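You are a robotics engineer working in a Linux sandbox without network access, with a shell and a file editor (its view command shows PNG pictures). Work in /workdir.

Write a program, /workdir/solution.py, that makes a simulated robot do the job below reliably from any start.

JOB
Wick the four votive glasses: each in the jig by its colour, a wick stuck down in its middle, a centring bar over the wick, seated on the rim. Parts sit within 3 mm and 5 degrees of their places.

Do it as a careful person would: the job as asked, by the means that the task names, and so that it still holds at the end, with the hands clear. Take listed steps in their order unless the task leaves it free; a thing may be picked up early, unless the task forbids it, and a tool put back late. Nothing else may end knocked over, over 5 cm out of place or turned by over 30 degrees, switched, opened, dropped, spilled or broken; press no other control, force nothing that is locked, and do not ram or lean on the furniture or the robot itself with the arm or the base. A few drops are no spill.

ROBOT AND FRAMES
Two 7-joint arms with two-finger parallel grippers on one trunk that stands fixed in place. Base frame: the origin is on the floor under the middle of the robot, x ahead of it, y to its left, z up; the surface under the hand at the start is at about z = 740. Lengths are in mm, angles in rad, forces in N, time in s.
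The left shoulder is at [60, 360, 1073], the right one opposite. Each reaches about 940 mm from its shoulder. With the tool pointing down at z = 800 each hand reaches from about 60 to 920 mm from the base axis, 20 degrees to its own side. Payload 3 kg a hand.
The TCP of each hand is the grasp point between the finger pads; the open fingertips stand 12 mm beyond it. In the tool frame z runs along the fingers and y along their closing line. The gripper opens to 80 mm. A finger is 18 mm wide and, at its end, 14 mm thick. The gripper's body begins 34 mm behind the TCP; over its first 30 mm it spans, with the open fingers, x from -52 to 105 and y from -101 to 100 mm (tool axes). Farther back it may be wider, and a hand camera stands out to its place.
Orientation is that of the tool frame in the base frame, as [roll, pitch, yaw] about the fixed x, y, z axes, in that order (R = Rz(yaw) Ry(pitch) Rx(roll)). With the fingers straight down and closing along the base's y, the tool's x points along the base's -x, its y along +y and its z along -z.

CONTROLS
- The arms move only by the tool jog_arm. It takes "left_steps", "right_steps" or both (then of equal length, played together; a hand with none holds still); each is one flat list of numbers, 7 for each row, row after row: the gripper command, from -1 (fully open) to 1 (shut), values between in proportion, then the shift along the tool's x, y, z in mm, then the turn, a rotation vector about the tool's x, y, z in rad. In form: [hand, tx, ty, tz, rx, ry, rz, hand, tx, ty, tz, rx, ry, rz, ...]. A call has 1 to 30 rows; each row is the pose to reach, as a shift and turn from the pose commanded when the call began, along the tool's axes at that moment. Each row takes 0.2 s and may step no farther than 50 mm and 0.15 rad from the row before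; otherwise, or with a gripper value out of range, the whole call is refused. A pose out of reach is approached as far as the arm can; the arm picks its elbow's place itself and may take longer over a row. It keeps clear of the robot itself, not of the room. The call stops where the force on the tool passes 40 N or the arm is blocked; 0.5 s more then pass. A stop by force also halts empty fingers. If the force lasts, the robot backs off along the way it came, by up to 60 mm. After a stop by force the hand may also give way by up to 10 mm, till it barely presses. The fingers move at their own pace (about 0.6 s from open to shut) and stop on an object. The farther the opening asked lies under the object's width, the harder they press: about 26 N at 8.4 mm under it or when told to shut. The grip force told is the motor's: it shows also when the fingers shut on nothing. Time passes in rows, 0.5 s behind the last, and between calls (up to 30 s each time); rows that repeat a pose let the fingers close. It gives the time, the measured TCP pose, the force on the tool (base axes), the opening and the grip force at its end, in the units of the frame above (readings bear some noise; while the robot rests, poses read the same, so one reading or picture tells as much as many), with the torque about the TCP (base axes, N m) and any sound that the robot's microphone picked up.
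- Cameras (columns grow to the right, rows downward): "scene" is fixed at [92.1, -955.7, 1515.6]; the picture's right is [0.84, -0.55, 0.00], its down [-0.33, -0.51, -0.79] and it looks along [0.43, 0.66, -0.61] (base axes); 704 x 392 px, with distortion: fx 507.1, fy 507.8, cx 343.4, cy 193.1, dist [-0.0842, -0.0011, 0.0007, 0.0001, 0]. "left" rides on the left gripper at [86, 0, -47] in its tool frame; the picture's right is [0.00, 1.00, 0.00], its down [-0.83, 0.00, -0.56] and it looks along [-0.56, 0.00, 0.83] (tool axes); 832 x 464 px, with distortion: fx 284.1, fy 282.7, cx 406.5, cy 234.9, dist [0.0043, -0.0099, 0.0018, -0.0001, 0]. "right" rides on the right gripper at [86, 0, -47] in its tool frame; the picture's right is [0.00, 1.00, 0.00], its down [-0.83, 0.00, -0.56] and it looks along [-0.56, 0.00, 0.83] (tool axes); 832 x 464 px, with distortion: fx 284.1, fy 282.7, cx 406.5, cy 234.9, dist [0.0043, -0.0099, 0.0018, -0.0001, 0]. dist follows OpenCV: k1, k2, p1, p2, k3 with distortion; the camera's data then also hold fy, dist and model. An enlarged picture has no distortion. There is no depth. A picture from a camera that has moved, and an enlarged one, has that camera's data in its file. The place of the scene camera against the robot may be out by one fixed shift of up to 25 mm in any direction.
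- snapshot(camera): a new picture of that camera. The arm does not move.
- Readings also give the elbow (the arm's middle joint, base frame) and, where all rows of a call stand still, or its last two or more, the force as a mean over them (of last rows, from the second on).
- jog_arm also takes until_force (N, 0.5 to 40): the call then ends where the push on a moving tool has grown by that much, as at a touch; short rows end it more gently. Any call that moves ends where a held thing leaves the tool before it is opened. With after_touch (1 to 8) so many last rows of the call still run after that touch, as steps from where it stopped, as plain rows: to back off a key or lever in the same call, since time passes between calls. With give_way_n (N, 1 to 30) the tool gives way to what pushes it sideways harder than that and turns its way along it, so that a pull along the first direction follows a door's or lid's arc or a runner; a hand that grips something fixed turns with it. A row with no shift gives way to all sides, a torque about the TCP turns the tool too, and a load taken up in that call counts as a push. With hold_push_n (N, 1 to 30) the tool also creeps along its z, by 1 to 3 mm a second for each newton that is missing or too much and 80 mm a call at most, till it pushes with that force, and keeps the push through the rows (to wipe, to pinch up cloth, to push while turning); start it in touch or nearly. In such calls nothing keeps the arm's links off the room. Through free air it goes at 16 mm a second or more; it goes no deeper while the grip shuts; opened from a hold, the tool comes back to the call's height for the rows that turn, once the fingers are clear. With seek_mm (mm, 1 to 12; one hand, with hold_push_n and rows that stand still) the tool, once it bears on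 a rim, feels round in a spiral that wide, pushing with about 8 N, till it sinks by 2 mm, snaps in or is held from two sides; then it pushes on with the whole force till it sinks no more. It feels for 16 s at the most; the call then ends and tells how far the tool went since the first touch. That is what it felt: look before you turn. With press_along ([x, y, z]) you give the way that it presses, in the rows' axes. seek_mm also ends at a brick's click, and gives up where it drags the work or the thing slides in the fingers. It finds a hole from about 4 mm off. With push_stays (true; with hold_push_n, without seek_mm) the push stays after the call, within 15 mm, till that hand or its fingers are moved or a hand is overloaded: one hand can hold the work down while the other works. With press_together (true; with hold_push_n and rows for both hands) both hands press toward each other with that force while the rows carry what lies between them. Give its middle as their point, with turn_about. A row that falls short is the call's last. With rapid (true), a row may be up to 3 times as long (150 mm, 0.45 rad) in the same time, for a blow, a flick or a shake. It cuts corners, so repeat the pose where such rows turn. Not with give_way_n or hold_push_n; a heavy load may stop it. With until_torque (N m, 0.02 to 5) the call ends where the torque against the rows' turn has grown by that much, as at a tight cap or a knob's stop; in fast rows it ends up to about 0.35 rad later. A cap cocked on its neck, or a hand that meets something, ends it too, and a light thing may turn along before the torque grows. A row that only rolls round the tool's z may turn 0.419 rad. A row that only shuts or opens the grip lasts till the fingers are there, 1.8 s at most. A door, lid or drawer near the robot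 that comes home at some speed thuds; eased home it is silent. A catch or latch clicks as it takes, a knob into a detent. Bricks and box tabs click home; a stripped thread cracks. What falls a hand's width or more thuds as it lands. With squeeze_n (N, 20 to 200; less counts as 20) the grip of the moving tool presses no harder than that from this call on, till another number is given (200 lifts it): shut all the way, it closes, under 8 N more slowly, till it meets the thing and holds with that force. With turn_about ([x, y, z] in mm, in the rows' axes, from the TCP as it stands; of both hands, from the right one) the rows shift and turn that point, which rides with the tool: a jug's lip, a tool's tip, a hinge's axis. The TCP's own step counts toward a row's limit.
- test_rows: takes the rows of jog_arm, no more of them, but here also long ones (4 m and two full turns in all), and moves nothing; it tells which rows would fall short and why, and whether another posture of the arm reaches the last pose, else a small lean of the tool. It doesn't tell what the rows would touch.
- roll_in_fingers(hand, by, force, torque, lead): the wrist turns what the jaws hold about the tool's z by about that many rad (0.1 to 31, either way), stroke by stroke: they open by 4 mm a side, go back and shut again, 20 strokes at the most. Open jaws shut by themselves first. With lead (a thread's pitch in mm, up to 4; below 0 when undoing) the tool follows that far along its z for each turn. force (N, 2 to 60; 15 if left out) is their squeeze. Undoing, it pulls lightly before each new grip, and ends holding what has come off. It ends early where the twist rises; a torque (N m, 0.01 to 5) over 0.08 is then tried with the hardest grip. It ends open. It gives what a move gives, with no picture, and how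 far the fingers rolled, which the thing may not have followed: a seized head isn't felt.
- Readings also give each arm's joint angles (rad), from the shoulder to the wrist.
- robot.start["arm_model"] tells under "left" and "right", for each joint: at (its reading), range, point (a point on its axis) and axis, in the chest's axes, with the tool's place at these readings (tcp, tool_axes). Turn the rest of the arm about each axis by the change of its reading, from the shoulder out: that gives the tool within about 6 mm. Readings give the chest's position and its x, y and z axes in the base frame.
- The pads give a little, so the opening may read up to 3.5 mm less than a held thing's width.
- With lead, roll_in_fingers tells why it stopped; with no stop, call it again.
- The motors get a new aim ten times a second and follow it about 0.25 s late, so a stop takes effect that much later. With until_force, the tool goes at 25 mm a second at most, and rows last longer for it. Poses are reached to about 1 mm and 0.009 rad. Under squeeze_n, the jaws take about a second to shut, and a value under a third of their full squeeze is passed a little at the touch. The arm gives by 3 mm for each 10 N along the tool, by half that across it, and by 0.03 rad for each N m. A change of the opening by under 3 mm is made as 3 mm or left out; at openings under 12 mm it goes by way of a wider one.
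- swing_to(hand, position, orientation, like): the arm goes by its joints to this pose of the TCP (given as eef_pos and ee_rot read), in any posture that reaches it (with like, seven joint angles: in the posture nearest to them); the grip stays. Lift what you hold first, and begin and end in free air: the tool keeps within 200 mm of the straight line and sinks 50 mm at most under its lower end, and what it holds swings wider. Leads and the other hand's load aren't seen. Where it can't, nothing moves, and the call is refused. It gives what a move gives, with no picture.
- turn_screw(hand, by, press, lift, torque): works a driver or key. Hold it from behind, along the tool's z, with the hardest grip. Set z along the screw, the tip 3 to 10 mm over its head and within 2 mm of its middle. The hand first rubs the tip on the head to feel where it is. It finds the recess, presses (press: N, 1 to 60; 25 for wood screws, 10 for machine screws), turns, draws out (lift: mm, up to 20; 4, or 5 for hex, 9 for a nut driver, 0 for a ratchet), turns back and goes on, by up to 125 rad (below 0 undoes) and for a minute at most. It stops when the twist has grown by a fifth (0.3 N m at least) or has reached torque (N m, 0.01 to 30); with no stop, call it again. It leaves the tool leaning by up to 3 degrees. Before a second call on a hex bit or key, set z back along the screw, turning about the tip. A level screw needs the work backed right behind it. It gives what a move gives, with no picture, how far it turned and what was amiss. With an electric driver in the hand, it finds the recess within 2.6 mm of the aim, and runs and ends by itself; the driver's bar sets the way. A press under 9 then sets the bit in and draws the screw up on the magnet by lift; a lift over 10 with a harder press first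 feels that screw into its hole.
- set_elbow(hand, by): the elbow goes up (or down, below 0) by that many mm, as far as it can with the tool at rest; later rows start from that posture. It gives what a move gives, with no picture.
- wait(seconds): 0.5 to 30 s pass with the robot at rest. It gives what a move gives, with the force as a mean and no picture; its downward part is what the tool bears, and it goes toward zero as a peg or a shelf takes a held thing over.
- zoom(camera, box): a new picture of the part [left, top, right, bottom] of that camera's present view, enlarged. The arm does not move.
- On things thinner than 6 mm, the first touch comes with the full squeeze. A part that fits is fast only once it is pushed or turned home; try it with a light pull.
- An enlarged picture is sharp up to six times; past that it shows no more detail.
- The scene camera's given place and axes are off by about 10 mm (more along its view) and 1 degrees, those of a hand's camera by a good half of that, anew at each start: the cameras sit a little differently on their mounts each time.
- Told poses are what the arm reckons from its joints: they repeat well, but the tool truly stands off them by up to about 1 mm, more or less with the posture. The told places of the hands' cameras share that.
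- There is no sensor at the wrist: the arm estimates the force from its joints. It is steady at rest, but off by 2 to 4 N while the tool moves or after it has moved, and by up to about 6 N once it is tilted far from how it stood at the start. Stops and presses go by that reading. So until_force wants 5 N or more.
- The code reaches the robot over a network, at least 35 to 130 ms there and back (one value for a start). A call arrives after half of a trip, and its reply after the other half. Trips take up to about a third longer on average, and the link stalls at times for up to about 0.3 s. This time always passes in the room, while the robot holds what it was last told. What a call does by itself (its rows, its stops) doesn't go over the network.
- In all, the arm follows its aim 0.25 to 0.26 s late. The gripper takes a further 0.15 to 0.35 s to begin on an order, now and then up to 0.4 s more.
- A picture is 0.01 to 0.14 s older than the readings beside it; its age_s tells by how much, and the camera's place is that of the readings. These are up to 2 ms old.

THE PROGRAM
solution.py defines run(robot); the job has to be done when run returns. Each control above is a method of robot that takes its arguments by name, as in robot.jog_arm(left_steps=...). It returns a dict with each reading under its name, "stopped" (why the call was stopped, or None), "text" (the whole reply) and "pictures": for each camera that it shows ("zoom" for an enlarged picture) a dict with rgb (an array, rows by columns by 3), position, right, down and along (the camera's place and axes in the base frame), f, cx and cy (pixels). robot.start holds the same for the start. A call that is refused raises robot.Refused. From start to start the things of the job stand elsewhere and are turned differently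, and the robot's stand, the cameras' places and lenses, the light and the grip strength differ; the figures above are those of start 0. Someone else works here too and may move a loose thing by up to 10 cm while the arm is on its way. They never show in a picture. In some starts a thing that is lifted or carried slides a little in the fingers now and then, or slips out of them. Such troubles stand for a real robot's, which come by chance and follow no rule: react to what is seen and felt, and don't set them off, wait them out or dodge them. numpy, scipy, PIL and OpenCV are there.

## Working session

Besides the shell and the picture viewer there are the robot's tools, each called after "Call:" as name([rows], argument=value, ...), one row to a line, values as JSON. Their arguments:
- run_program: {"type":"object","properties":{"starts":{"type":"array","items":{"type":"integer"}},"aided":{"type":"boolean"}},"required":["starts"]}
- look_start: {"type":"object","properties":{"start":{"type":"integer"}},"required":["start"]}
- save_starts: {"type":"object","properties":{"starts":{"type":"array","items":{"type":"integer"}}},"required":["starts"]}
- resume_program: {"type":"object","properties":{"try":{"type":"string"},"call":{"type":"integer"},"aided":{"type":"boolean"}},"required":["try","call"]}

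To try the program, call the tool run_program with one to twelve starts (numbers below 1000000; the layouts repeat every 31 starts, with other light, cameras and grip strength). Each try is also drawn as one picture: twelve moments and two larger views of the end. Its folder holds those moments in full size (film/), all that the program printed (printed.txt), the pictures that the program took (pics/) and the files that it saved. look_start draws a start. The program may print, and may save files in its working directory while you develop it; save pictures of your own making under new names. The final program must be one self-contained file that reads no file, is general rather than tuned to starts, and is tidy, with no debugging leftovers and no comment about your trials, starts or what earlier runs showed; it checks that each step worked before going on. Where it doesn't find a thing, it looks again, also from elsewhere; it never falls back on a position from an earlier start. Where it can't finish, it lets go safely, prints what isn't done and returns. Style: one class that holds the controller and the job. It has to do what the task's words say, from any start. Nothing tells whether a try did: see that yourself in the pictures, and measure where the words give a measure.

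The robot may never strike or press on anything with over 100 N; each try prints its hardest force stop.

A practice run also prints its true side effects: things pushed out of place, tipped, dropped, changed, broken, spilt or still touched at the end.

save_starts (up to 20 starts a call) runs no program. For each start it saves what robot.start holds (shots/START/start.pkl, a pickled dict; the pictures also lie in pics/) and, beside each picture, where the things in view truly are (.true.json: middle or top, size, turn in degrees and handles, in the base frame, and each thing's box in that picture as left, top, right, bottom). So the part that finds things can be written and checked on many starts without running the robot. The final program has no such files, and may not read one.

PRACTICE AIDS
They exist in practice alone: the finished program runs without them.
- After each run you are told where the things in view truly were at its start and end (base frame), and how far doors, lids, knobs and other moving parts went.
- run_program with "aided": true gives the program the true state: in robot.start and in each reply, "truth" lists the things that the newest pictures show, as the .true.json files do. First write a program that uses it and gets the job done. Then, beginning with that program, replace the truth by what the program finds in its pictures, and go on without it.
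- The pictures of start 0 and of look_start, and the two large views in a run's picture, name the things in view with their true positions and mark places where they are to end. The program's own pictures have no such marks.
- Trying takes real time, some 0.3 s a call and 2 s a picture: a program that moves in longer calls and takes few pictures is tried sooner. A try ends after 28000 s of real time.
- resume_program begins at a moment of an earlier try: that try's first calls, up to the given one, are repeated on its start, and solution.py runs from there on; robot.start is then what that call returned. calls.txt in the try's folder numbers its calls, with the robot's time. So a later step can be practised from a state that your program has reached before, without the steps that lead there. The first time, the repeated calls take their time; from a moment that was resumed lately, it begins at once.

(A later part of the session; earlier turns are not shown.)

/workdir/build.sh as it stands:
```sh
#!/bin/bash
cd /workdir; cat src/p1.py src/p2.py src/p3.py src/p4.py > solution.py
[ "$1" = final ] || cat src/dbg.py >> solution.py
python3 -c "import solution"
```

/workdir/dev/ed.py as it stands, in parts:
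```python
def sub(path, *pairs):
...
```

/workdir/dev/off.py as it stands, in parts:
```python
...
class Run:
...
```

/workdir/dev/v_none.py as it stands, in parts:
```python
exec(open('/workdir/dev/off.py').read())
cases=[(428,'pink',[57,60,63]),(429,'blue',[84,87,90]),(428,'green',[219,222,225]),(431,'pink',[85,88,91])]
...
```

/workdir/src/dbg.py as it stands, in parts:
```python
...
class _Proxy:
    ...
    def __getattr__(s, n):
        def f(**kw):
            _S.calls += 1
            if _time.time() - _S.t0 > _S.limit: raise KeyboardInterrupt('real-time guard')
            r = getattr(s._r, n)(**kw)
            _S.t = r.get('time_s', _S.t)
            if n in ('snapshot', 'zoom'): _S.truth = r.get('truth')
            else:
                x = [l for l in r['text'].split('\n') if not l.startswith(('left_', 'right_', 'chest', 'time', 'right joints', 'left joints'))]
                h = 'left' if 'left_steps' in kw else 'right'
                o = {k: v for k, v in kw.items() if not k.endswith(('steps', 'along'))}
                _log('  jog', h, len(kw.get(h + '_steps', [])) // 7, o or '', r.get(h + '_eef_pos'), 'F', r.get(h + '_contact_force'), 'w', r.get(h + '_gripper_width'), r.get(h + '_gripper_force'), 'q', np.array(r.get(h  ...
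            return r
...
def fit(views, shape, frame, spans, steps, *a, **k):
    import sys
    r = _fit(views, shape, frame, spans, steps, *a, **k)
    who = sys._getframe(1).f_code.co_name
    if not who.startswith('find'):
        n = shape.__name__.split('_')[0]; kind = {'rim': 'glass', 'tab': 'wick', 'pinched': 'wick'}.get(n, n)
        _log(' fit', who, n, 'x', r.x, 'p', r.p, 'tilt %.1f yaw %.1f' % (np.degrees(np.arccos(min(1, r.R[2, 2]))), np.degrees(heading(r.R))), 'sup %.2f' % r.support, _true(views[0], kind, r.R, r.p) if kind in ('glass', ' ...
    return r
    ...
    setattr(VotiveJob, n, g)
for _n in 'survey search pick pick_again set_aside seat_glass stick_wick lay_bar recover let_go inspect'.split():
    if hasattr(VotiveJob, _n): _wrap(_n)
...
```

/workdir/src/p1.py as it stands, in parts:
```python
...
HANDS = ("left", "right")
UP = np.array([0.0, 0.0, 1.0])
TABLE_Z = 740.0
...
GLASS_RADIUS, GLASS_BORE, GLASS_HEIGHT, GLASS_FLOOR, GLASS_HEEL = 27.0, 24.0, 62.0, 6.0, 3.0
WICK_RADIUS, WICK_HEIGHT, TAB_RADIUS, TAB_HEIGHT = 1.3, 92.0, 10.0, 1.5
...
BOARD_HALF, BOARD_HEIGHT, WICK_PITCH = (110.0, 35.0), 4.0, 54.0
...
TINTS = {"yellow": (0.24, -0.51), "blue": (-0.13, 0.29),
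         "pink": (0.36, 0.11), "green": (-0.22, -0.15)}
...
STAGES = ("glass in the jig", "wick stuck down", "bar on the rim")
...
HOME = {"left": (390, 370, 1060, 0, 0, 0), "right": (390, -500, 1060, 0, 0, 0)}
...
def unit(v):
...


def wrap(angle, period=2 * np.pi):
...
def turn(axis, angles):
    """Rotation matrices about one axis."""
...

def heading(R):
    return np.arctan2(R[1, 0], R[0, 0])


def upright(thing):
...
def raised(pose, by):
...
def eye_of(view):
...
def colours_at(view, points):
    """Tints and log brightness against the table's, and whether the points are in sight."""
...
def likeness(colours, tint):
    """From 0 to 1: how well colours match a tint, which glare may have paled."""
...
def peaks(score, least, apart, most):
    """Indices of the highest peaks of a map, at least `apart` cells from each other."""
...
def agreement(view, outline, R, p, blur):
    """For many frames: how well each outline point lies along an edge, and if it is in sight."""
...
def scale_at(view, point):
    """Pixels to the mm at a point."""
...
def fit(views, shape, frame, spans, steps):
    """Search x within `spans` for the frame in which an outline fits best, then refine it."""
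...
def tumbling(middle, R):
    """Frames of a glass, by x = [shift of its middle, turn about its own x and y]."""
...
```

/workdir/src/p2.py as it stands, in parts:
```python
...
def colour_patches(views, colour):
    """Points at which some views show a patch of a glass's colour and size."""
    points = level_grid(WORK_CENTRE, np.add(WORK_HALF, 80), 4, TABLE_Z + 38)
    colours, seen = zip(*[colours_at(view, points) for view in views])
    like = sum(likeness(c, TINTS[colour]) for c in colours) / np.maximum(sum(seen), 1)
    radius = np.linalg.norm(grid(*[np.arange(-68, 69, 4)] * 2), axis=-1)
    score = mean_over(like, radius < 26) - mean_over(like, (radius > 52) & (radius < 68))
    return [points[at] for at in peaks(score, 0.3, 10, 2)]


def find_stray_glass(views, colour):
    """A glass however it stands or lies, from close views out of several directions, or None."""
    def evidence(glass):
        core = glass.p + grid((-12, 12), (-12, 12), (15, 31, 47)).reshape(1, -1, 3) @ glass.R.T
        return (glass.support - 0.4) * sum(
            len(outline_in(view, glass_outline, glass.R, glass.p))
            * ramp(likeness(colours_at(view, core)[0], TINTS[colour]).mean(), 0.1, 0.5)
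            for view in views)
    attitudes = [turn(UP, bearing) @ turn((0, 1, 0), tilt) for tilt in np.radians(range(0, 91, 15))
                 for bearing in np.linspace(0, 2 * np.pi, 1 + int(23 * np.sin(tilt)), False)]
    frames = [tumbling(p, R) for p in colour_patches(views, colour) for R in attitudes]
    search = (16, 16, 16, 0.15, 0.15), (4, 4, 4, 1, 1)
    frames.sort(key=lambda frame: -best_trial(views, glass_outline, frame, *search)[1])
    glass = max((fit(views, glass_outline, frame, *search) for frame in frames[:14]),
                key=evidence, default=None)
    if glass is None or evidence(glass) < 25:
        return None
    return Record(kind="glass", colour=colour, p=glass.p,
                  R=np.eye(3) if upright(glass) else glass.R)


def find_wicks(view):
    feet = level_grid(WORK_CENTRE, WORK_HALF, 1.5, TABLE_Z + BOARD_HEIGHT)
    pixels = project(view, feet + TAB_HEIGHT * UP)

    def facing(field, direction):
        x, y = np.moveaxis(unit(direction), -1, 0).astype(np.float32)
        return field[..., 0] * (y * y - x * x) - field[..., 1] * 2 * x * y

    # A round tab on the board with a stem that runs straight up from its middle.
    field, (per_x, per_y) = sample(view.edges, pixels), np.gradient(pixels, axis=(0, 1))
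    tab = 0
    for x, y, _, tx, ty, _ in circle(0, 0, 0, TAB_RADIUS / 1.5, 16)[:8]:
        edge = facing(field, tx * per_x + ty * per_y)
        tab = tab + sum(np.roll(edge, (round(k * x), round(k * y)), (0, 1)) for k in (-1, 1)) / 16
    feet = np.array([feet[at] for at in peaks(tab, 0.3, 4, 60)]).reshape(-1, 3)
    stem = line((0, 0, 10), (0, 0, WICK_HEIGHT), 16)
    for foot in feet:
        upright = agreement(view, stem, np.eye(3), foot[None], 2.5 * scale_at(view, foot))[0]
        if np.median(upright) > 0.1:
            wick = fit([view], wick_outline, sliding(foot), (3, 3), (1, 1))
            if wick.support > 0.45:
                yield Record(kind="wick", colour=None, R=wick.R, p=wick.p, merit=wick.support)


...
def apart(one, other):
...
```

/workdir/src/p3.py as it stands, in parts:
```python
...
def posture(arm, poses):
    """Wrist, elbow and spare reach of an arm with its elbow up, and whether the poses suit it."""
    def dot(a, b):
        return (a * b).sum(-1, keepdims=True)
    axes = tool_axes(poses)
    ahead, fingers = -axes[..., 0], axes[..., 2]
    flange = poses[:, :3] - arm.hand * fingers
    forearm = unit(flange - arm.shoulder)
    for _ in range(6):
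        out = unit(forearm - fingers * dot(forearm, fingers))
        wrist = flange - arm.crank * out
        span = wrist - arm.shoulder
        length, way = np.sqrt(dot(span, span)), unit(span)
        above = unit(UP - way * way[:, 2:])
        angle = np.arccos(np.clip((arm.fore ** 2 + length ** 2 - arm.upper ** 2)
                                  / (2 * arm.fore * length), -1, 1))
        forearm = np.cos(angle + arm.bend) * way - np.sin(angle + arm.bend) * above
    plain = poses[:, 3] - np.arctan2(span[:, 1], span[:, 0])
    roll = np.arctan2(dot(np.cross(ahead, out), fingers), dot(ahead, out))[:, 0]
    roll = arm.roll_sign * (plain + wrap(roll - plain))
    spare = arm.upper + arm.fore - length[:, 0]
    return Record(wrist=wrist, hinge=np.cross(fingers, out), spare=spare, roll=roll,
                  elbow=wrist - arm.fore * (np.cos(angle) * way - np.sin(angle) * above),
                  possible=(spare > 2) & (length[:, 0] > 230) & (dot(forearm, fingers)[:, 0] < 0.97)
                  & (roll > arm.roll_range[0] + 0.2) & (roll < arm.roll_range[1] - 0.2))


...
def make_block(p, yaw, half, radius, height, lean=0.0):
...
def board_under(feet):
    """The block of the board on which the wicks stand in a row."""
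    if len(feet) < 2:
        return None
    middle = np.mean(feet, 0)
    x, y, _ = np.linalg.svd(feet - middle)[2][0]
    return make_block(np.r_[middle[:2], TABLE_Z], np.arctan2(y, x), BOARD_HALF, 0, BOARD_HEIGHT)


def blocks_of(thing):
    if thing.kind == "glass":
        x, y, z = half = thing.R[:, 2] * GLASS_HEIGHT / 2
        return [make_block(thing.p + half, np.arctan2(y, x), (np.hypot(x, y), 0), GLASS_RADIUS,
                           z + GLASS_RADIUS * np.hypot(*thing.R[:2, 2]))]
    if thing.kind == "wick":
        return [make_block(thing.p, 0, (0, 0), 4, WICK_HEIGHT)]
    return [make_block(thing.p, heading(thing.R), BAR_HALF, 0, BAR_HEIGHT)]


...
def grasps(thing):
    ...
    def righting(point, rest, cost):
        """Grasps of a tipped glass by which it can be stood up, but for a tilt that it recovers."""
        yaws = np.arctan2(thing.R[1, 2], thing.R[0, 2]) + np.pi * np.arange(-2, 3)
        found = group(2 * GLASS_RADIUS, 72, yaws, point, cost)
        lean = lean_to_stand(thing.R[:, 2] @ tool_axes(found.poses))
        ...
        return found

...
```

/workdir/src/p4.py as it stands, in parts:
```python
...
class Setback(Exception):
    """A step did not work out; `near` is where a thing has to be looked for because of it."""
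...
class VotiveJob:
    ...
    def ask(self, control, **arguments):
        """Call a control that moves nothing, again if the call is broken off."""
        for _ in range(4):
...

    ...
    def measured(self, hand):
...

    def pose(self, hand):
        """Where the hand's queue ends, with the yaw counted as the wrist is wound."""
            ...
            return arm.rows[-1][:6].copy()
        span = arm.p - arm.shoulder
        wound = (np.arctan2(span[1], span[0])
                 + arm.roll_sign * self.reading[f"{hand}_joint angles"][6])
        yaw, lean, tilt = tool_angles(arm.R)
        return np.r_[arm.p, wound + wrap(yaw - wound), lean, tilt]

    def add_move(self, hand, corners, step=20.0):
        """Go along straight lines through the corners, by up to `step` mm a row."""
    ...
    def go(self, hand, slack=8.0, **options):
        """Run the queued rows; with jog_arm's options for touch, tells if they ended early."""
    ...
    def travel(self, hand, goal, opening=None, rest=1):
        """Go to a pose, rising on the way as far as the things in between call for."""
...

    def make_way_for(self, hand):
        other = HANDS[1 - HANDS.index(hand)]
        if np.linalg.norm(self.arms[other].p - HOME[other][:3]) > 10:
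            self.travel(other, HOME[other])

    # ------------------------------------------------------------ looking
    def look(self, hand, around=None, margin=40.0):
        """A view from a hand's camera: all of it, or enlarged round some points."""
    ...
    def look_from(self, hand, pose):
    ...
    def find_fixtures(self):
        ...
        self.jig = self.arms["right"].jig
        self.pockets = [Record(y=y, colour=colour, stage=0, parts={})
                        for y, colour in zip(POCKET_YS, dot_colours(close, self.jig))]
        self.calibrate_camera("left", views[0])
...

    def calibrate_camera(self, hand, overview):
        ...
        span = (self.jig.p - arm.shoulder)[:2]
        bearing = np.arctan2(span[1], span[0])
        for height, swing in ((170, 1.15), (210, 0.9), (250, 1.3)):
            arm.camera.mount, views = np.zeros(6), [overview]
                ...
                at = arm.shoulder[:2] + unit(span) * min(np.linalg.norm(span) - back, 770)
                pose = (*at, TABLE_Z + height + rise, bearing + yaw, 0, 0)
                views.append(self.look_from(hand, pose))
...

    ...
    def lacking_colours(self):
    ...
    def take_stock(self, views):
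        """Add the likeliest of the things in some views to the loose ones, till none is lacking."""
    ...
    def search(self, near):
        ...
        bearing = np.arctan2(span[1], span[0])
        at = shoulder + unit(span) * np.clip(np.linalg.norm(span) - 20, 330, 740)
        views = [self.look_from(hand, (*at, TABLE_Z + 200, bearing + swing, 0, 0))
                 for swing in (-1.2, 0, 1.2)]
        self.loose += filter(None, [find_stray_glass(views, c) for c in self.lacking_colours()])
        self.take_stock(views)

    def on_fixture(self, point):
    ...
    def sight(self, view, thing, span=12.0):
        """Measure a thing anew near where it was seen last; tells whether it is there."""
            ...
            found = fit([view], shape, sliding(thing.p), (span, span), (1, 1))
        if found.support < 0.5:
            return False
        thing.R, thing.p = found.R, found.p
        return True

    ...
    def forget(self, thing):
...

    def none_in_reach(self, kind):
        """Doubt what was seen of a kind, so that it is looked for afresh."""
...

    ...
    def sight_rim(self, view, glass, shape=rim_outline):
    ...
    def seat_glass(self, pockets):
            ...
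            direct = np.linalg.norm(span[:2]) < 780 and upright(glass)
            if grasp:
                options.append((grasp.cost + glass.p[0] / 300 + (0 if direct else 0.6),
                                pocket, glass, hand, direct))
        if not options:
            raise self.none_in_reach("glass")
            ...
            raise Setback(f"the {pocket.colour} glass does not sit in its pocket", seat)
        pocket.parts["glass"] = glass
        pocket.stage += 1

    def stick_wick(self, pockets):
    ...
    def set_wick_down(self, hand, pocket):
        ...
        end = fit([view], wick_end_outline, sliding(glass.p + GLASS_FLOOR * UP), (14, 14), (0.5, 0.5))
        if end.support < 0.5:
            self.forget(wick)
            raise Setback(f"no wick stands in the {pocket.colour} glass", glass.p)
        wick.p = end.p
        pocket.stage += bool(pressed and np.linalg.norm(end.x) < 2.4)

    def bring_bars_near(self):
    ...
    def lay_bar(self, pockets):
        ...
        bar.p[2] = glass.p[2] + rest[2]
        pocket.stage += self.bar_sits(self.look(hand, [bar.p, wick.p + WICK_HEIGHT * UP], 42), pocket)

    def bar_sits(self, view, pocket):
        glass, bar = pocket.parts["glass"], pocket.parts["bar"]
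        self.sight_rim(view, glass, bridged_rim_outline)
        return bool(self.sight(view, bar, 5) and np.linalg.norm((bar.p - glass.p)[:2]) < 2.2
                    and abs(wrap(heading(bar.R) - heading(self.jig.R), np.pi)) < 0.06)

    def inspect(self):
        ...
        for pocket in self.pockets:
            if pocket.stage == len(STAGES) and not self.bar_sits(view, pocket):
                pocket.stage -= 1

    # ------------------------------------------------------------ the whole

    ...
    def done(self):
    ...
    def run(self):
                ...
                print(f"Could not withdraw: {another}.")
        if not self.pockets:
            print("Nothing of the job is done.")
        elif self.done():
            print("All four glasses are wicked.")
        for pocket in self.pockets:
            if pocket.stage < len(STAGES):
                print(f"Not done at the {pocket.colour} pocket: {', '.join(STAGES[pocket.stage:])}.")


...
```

View /tmp/a.png

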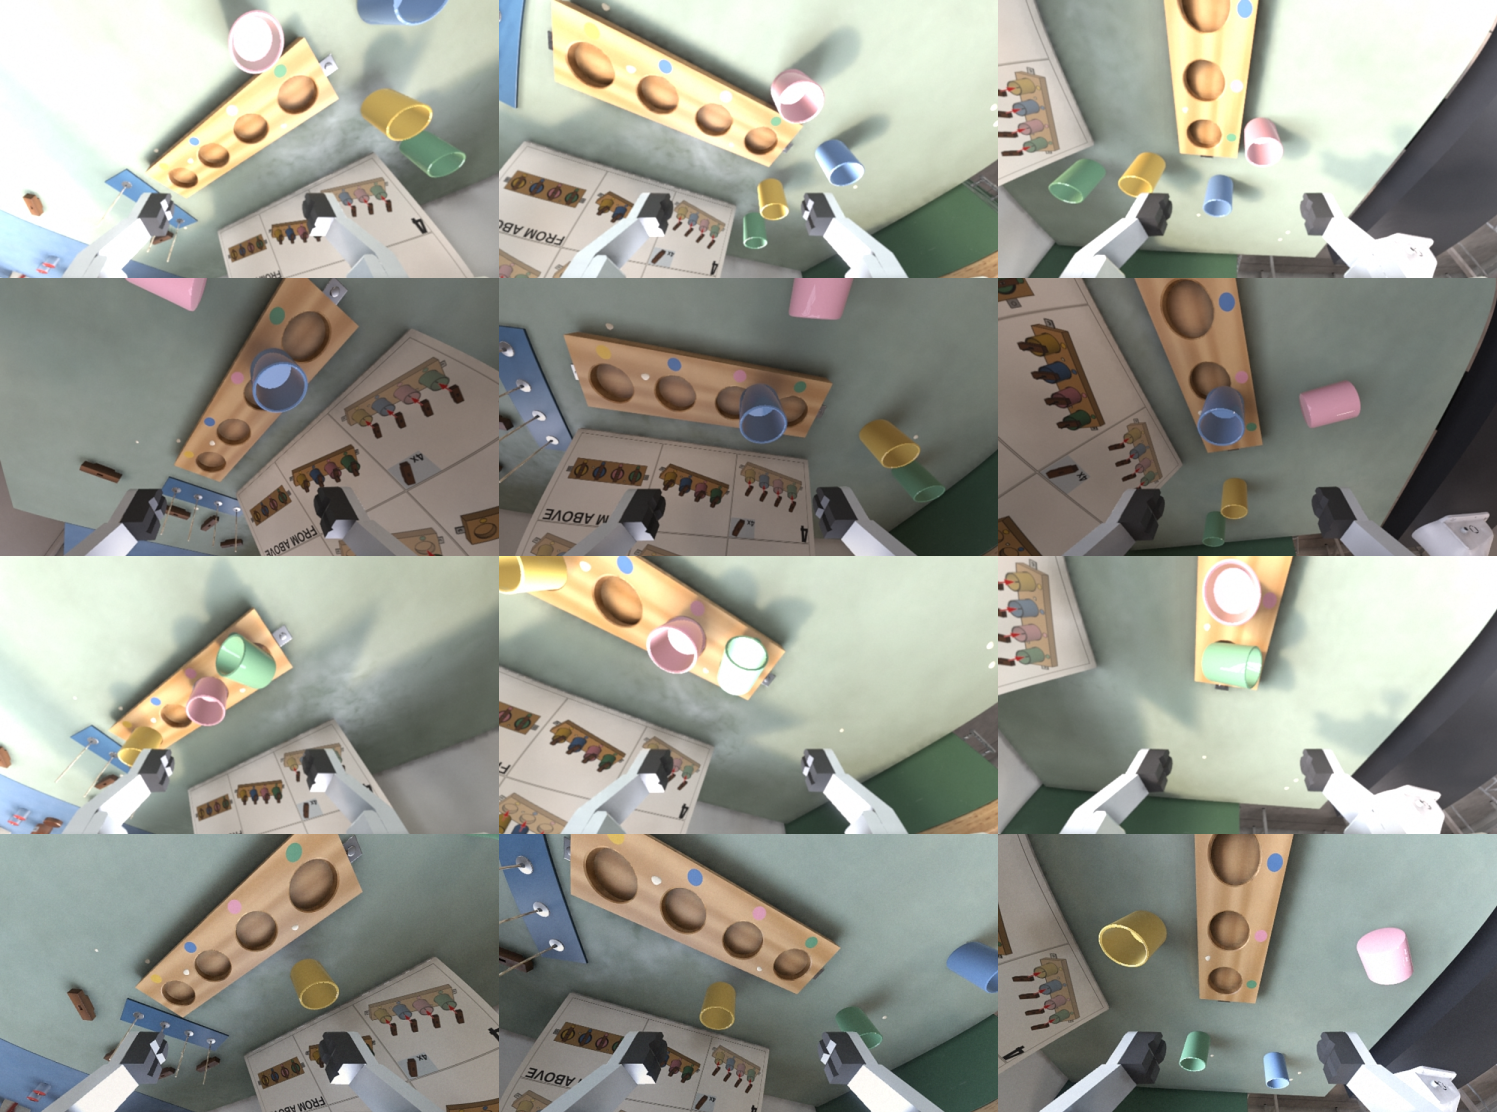

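```bash
cd /workdir; cp -r src /tmp/src_025; cat > /tmp/e.py <<'E'
import sys; sys.path.insert(0,'/workdir/dev')
from ed import sub
sub('src/p2.py',
'''    colours, seen = zip(*[colours_at(view, points) for view in views])
    like = sum(likeness(c, TINTS[colour]) for c in colours) / np.maximum(sum(seen), 1)
''','''    like = seen = 0
    for view in views:
        colours, clear = colours_at(view, points)
        steep = unit(eye_of(view) - points)[..., 2] > 0.55
        like, seen = like + steep * likeness(colours, TINTS[colour]), seen + steep * clear
    like /= np.maximum(seen, 1)
''',
'peaks(score, 0.3, 10, 2)','peaks(score, 0.15, 10, 2)',
'''        upright = agreement(view, stem, np.eye(3), foot[None], 2.5 * scale_at(view, foot))[0]
        if np.median(upright) > 0.1:''','''        along = agreement(view, stem, np.eye(3), foot[None], 2.5 * scale_at(view, foot))[0]
        if np.median(along) > 0.1:''')
sub('src/p1.py',
'''def heading(R):
    return np.arctan2(R[1, 0], R[0, 0])
''','''def bearing(v):
    return np.arctan2(v[..., 1], v[..., 0])


def heading(R):
    return bearing(R[:, 0])
''')
sub('src/p2.py','''    attitudes = [turn(UP, bearing) @ turn((0, 1, 0), tilt) for tilt in np.radians(range(0, 91, 15))
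                 for bearing in np.linspace''','''    attitudes = [turn(UP, yaw) @ turn((0, 1, 0), tilt) for tilt in np.radians(range(0, 91, 15))
                 for yaw in np.linspace''')
sub('src/p3.py',
'''    plain = poses[:, 3] - np.arctan2(span[:, 1], span[:, 0])
    roll = np.arctan2(dot(np.cross(ahead, out), fingers), dot(ahead, out))[:, 0]
    roll = arm.roll_sign * (plain + wrap(roll - plain))
    spare = arm.upper + arm.fore - length[:, 0]
    return Record(wrist=wrist, hinge=np.cross(fingers, out), spare=spare, roll=roll,
                  elbow=wrist - arm.fore * (np.cos(angle) * way - np.sin(angle) * above),
                  possible=(spare > 2) & (length[:, 0] > 230) & (dot(forearm, fingers)[:, 0] < 0.97)
                  & (roll > arm.roll_range[0] + 0.2) & (roll < arm.roll_range[1] - 0.2))
''','''    plain = poses[:, 3] - bearing(span)
    swivel = wrap(np.arctan2(dot(np.cross(ahead, out), fingers), dot(ahead, out))[:, 0] - plain)
    roll = arm.roll_sign * (plain + swivel)
    spare = arm.upper + arm.fore - length[:, 0]
    possible = ((spare > 2) & (length[:, 0] > 230)
                & (dot(forearm, fingers)[:, 0] < 0.97) & (np.abs(swivel) < 1.4)
                & (roll > arm.roll_range[0] + 0.2) & (roll < arm.roll_range[1] - 0.2))
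    return Record(wrist=wrist, hinge=np.cross(fingers, out), spare=spare, roll=roll,
                  elbow=wrist - arm.fore * (np.cos(angle) * way - np.sin(angle) * above),
                  possible=possible)
''',
'''    x, y, _ = np.linalg.svd(feet - middle)[2][0]
    return make_block(np.r_[middle[:2], TABLE_Z], np.arctan2(y, x), BOARD_HALF, 0, BOARD_HEIGHT)''',
'''    row = np.linalg.svd(feet - middle)[2][0]
    return make_block(np.r_[middle[:2], TABLE_Z], bearing(row), BOARD_HALF, 0, BOARD_HEIGHT)''',
'''        x, y, z = half = thing.R[:, 2] * GLASS_HEIGHT / 2
        return [make_block(thing.p + half, np.arctan2(y, x), (np.hypot(x, y), 0), GLASS_RADIUS,
                           z + GLASS_RADIUS * np.hypot(*thing.R[:2, 2]))]''',
'''        half, slant = thing.R[:, 2] * GLASS_HEIGHT / 2, np.hypot(*thing.R[:2, 2])
        return [make_block(thing.p + half, bearing(half), (slant * GLASS_HEIGHT / 2, 0),
                           GLASS_RADIUS, half[2] + slant * GLASS_RADIUS)]''',
'np.arctan2(thing.R[1, 2], thing.R[0, 2]) + np.pi','bearing(thing.R[:, 2]) + np.pi')
sub('src/p4.py',
'''        span = arm.p - arm.shoulder
        wound = (np.arctan2(span[1], span[0])
                 + arm.roll_sign * self.reading[f"{hand}_joint angles"][6])
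''','''        wound = bearing(arm.p - arm.shoulder) + arm.roll_sign * self.joints(hand)[6]
''',
'''    def pose(self, hand):''','''    def joints(self, hand):
        return np.array(self.reading[f"{hand}_joint angles"])

    def pose(self, hand):''',
'''        """Call a control that moves nothing, again if the call is broken off."""''',
'''        """Call a control that is safe to repeat, again if the call is broken off."""''',
'''    def make_way_for(self, hand):
        other = HANDS[1 - HANDS.index(hand)]
        if np.linalg.norm(self.arms[other].p - HOME[other][:3]) > 10:
            self.travel(other, HOME[other])
''','''    def unwind(self, hand):
        """Swing an arm whose joints have wound toward their ends back to its first posture."""
        arm, start = self.arms[hand], self.robot.start
        if np.abs(self.joints(hand)[[0, 2, 4]]).max() > 2.0:
            self.add_move(hand, raised(self.pose(hand), max(TABLE_Z + 300 - arm.p[2], 5)), 40.0)
            self.go(hand, slack=np.inf)
            self.reading = self.ask("swing_to", hand=hand, position=list(HOME[hand][:3]),
                                    orientation=start[f"{hand}_ee_rot"],
                                    like=start[f"{hand}_joint angles"])
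            arm.R, arm.p = self.measured(hand)

    def make_way_for(self, hand):
        other = HANDS[1 - HANDS.index(hand)]
        if np.linalg.norm(self.arms[other].p - HOME[other][:3]) > 10:
            self.travel(other, HOME[other])
        self.unwind(hand)
''',
'''        self.pockets = [Record(y=y, colour=colour, stage=0, parts={})
''','''        self.pockets = [Record(y=y, colour=colour, stage=0, parts={}, checks=([], [], []))
''',
'''        bearing = np.arctan2(span[1], span[0])
        for height, swing''','''        for height, swing''',
'bearing + yaw, 0, 0)','bearing(span) + yaw, 0, 0)',
'''        bearing = np.arctan2(span[1], span[0])
        at = shoulder''','''        at = shoulder''',
'bearing + swing, 0, 0))','bearing(span) + swing, 0, 0))',
'''        self.loose += filter(None, [find_stray_glass(views, c) for c in self.lacking_colours()])
        self.take_stock(views)
''','''        for glass in filter(None, [find_stray_glass(views, c) for c in self.lacking_colours()]):
            self.loose.append(glass)
            if glass.R[2, 2] < 0.15:
                self.find_mouth(hand, glass)
        self.take_stock(views)

    def find_mouth(self, hand, glass):
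        """Look at the nearer end of a lying glass, to tell its mouth from its foot."""
        middle = glass.p + glass.R[:, 2] * GLASS_HEIGHT / 2
        outward = bearing(middle - self.arms[hand].shoulder)
        yaw = outward + wrap(bearing(glass.R[:, 2]) - outward, np.pi)
        facing, away = turn(UP, yaw) @ turn((0, 1, 0), [-np.pi / 2, np.pi / 2])
        self.look_from(hand, (*(middle + 70 * facing[:, 2] + 45 * UP), yaw, 0, 0))
        rim = fit([self.look(hand, middle, 60)], rim_outline, tumbling(middle, facing),
                  (6, 6, 4, 0.1, 0.1), (1, 1, 1, 1, 1))
        glass.R = facing if rim.support > 0.62 else away
        glass.p = middle - glass.R[:, 2] * GLASS_HEIGHT / 2
''',
'''        if found.support < 0.5:
            return False
        thing.R''','''        if found.support < (0.5 if upright(thing) else 0.35):
            return False
        thing.R''',
'''    def none_in_reach(self, kind):''','''    def settle(self, pocket, good):
        """Note how a step checks out. It is repeated till it does, but twice at the most."""
        checks = pocket.checks[pocket.stage]
        checks.append(bool(good))
        if good or checks.count(False) > 2:
            pocket.stage += 1

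    def none_in_reach(self, kind):''',
'''            if grasp:
                options.append((grasp.cost + glass.p[0] / 300 + (0 if direct else 0.6),
                                pocket, glass, hand, direct))
''','''            in_the_way = self.on_fixture(glass.p) or not upright(glass)
            if grasp:
                cost = grasp.cost + glass.p[0] / 300 - 0.6 * direct - 20 * in_the_way
                options.append((cost, pocket, glass, hand, direct))
''',
'''        pocket.parts["glass"] = glass
        pocket.stage += 1
''','''        pocket.parts["glass"] = glass
        self.settle(pocket, True)
''',
'''        if end.support < 0.5:
            self.forget(wick)
            raise Setback(f"no wick stands in the {pocket.colour} glass", glass.p)
        wick.p = end.p
        pocket.stage += bool(pressed and np.linalg.norm(end.x) < 2.4)
''','''        if end.support > 0.5:
            wick.p = end.p
        self.settle(pocket, pressed and end.support > 0.5 and apart(wick, glass) < 2.4)
''',
'''        pocket.stage += self.bar_sits(self.look(hand, [bar.p, wick.p + WICK_HEIGHT * UP], 42), pocket)

    def bar_sits(self, view, pocket):
        glass, bar = pocket.parts["glass"], pocket.parts["bar"]
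        self.sight_rim(view, glass, bridged_rim_outline)
        return bool(self.sight(view, bar, 5) and np.linalg.norm((bar.p - glass.p)[:2]) < 2.2
                    and abs(wrap(heading(bar.R) - heading(self.jig.R), np.pi)) < 0.06)
''','''        self.check_bar(self.look(hand, [bar.p, wick.p + WICK_HEIGHT * UP], 42), pocket)

    def check_bar(self, view, pocket):
        glass, bar = pocket.parts["glass"], pocket.parts["bar"]
        self.sight_rim(view, glass, bridged_rim_outline)
        self.settle(pocket, self.sight(view, bar, 5) and apart(bar, glass) < 2.2
                    and abs(wrap(heading(bar.R) - heading(self.jig.R), np.pi)) < 0.06)
''',
'''            if pocket.stage == len(STAGES) and not self.bar_sits(view, pocket):
                pocket.stage -= 1
''','''            pocket.stage -= 1
            self.check_bar(view, pocket)
''',
'''        if not self.pockets:
            print("Nothing of the job is done.")
        elif self.done():
            print("All four glasses are wicked.")
        for pocket in self.pockets:
            if pocket.stage < len(STAGES):
                print(f"Not done at the {pocket.colour} pocket: {', '.join(STAGES[pocket.stage:])}.")
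''','''        undone = [f"{pocket.colour} {stage}" for pocket in self.pockets
                  for stage, checks in zip(STAGES, pocket.checks) if not any(checks[-1:])]
        if undone or not self.pockets:
            print(f"Not done: {', '.join(undone) or 'all of the job'}.")
        else:
            print("All four glasses are wicked.")
''')
sub('src/dbg.py',"if not who.startswith('find'):","if who == 'find_mouth' or not who.startswith(('find', '<gen')):","recover let_go inspect","recover let_go inspect find_mouth",
"h = 'left' if 'left_steps' in kw else 'right'","h = kw.get('hand') or ('left' if 'left_steps' in kw else 'right')")
E
python3 /tmp/e.py && ./build.sh && cat > dev/t_stray.py <<'E'
exec(open('/workdir/dev/off.py').read())
for s,c,ns in [(428,'pink',[57,60,63]),(429,'blue',[84,87,90]),(428,'green',[219,222,225]),(431,'pink',[85,88,91]),(428,'blue',[89,92,95]),(428,'blue',[168,171,174])]:
    r=Run(25,s); vs=[r.view(n) for n in ns]
    T=[t for v in vs for t in (v.truth or []) if c in t['name']][-1]
    g=find_stray_glass(vs,c)
    print(s,c,T['centre'],T['tilt'],colour_patches(vs,c),g and (g.p+31*g.R[:,2],g.R[2,2]))
E
python3 dev/t_stray.py; cat dev/t_plan.py | head -50
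```

```text
428 pink [529.0, -32.0, 771.0] 0 [array([536., -32., 778.]), array([540.,   8., 778.])] (array([529.55, -32.54, 771.58]), np.float64(1.0))
429 blue [607.0, -228.0, 793.0] 0 [array([ 612., -520.,  778.]), array([ 620., -216.,  778.])] (array([ 607.35, -228.28,  792.61]), np.float64(1.0))
428 green [609.0, -31.0, 783.0] 63 [array([620., -28., 778.]), array([580., -32., 778.])] (array([609.21, -31.37, 782.83]), np.float64(0.47557777816975727))
431 pink [398.0, -54.0, 767.0] 90 [array([424., -76., 778.]), array([384., -64., 778.])] None
428 blue [110.0, 160.0, 72.0] 90 [array([ 684., -392.,  778.]), array([ 568., -372.,  778.])] None
428 blue [110.0, 160.0, 72.0] 90 [array([ 404., -812.,  778.]), array([ 528., -960.,  778.])] None
import sys; sys.path.insert(0,'.')
for k in '1234': exec(open(f'src/p{k}.py').read())
import pickle,json,time
np.set_printoptions(precision=2,suppress=True,linewidth=200)
def mk(s):
    d=pickle.load(open(f'shots/{s}/start.pkl','rb'))
    job=VotiveJob(Record(start=d,snapshot=lambda camera:d))
    cam=job.arms['right'].camera; v=make_view(d['pictures']['right'],cam,80); cam.table=table_colour(v)
    job.jig=calibrate([(v,find_jig(v))]); job.leaflet=find_leaflet([v],job.jig)
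    T={(t['name'],tuple(t['centre'])):t for c in ('scene','left','right') for t in json.load(open(f'shots/{s}/pics/000_{c}.true.json'))['things']}
    for t in T.values():
        k=t['name'].split()[-1]
        if k in('glass','wick','bar'): job.loose.append(Record(kind=k,colour=t['name'].split()[0] if k=='glass' else None,R=turn(UP,np.radians(t['yaw'])),p=np.r_[t['centre'][:2],t['foot_top_z'][0]]))
    return job
if __name__=='__main__':
  for s in range(31):
    job=mk(s); o=[]
    for kind in ('glass','wick','bar'):
        h='left' if kind=='glass' else 'right'
        for t in sorted([t for t in job.loose if t.kind==kind],key=lambda t:t.p[0]):
            t0=time.time(); g=job.best_grasp(h,t)
            if g is None: o.append(f'{kind}{t.p[:2]} NONE')
            elif g.cost>1.3: o.append(f'{kind} w{g.width:.0f} y{np.degrees(g.pose[3]):.0f} l{np.degrees(g.pose[4]):.0f} t{np.degrees(g.pose[5]):.0f} {time.time()-t0:.1f}s sp{posture(job.arms[h],g.pose[None]).spare[0]:.0f} c{job.clearance(h,g.pose[None],g.opening,[t])[0]:.0f}')
            job.loose=[x for x in job.loose if x is not t]
        job.pockets=[Record(y=y,stage=0,parts={k:Record(kind=k,R=np.eye(3),p=job.jig.p+(8,y,z)) for k,z in (('glass',8),('wick',14))}) for y in POCKET_YS]
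    if o: print(s,*o,sep=' | ')
```

```bash
cd /workdir; python3 dev/t_plan.py | sed 's/ [0-9.]*s sp/ sp/g' > /tmp/new.txt & (mkdir -p /tmp/old && cd /tmp/old && rm -rf src && cp -r /tmp/src_025 src && ln -sfn /workdir/shots shots && python3 /workdir/dev/t_plan.py | sed 's/ [0-9.]*s sp/ sp/g' > /tmp/old.txt); wait; diff /tmp/old.txt /tmp/new.txt; grep -c NONE /tmp/new.txt; grep NONE /tmp/new.txt
```

```text
0
```

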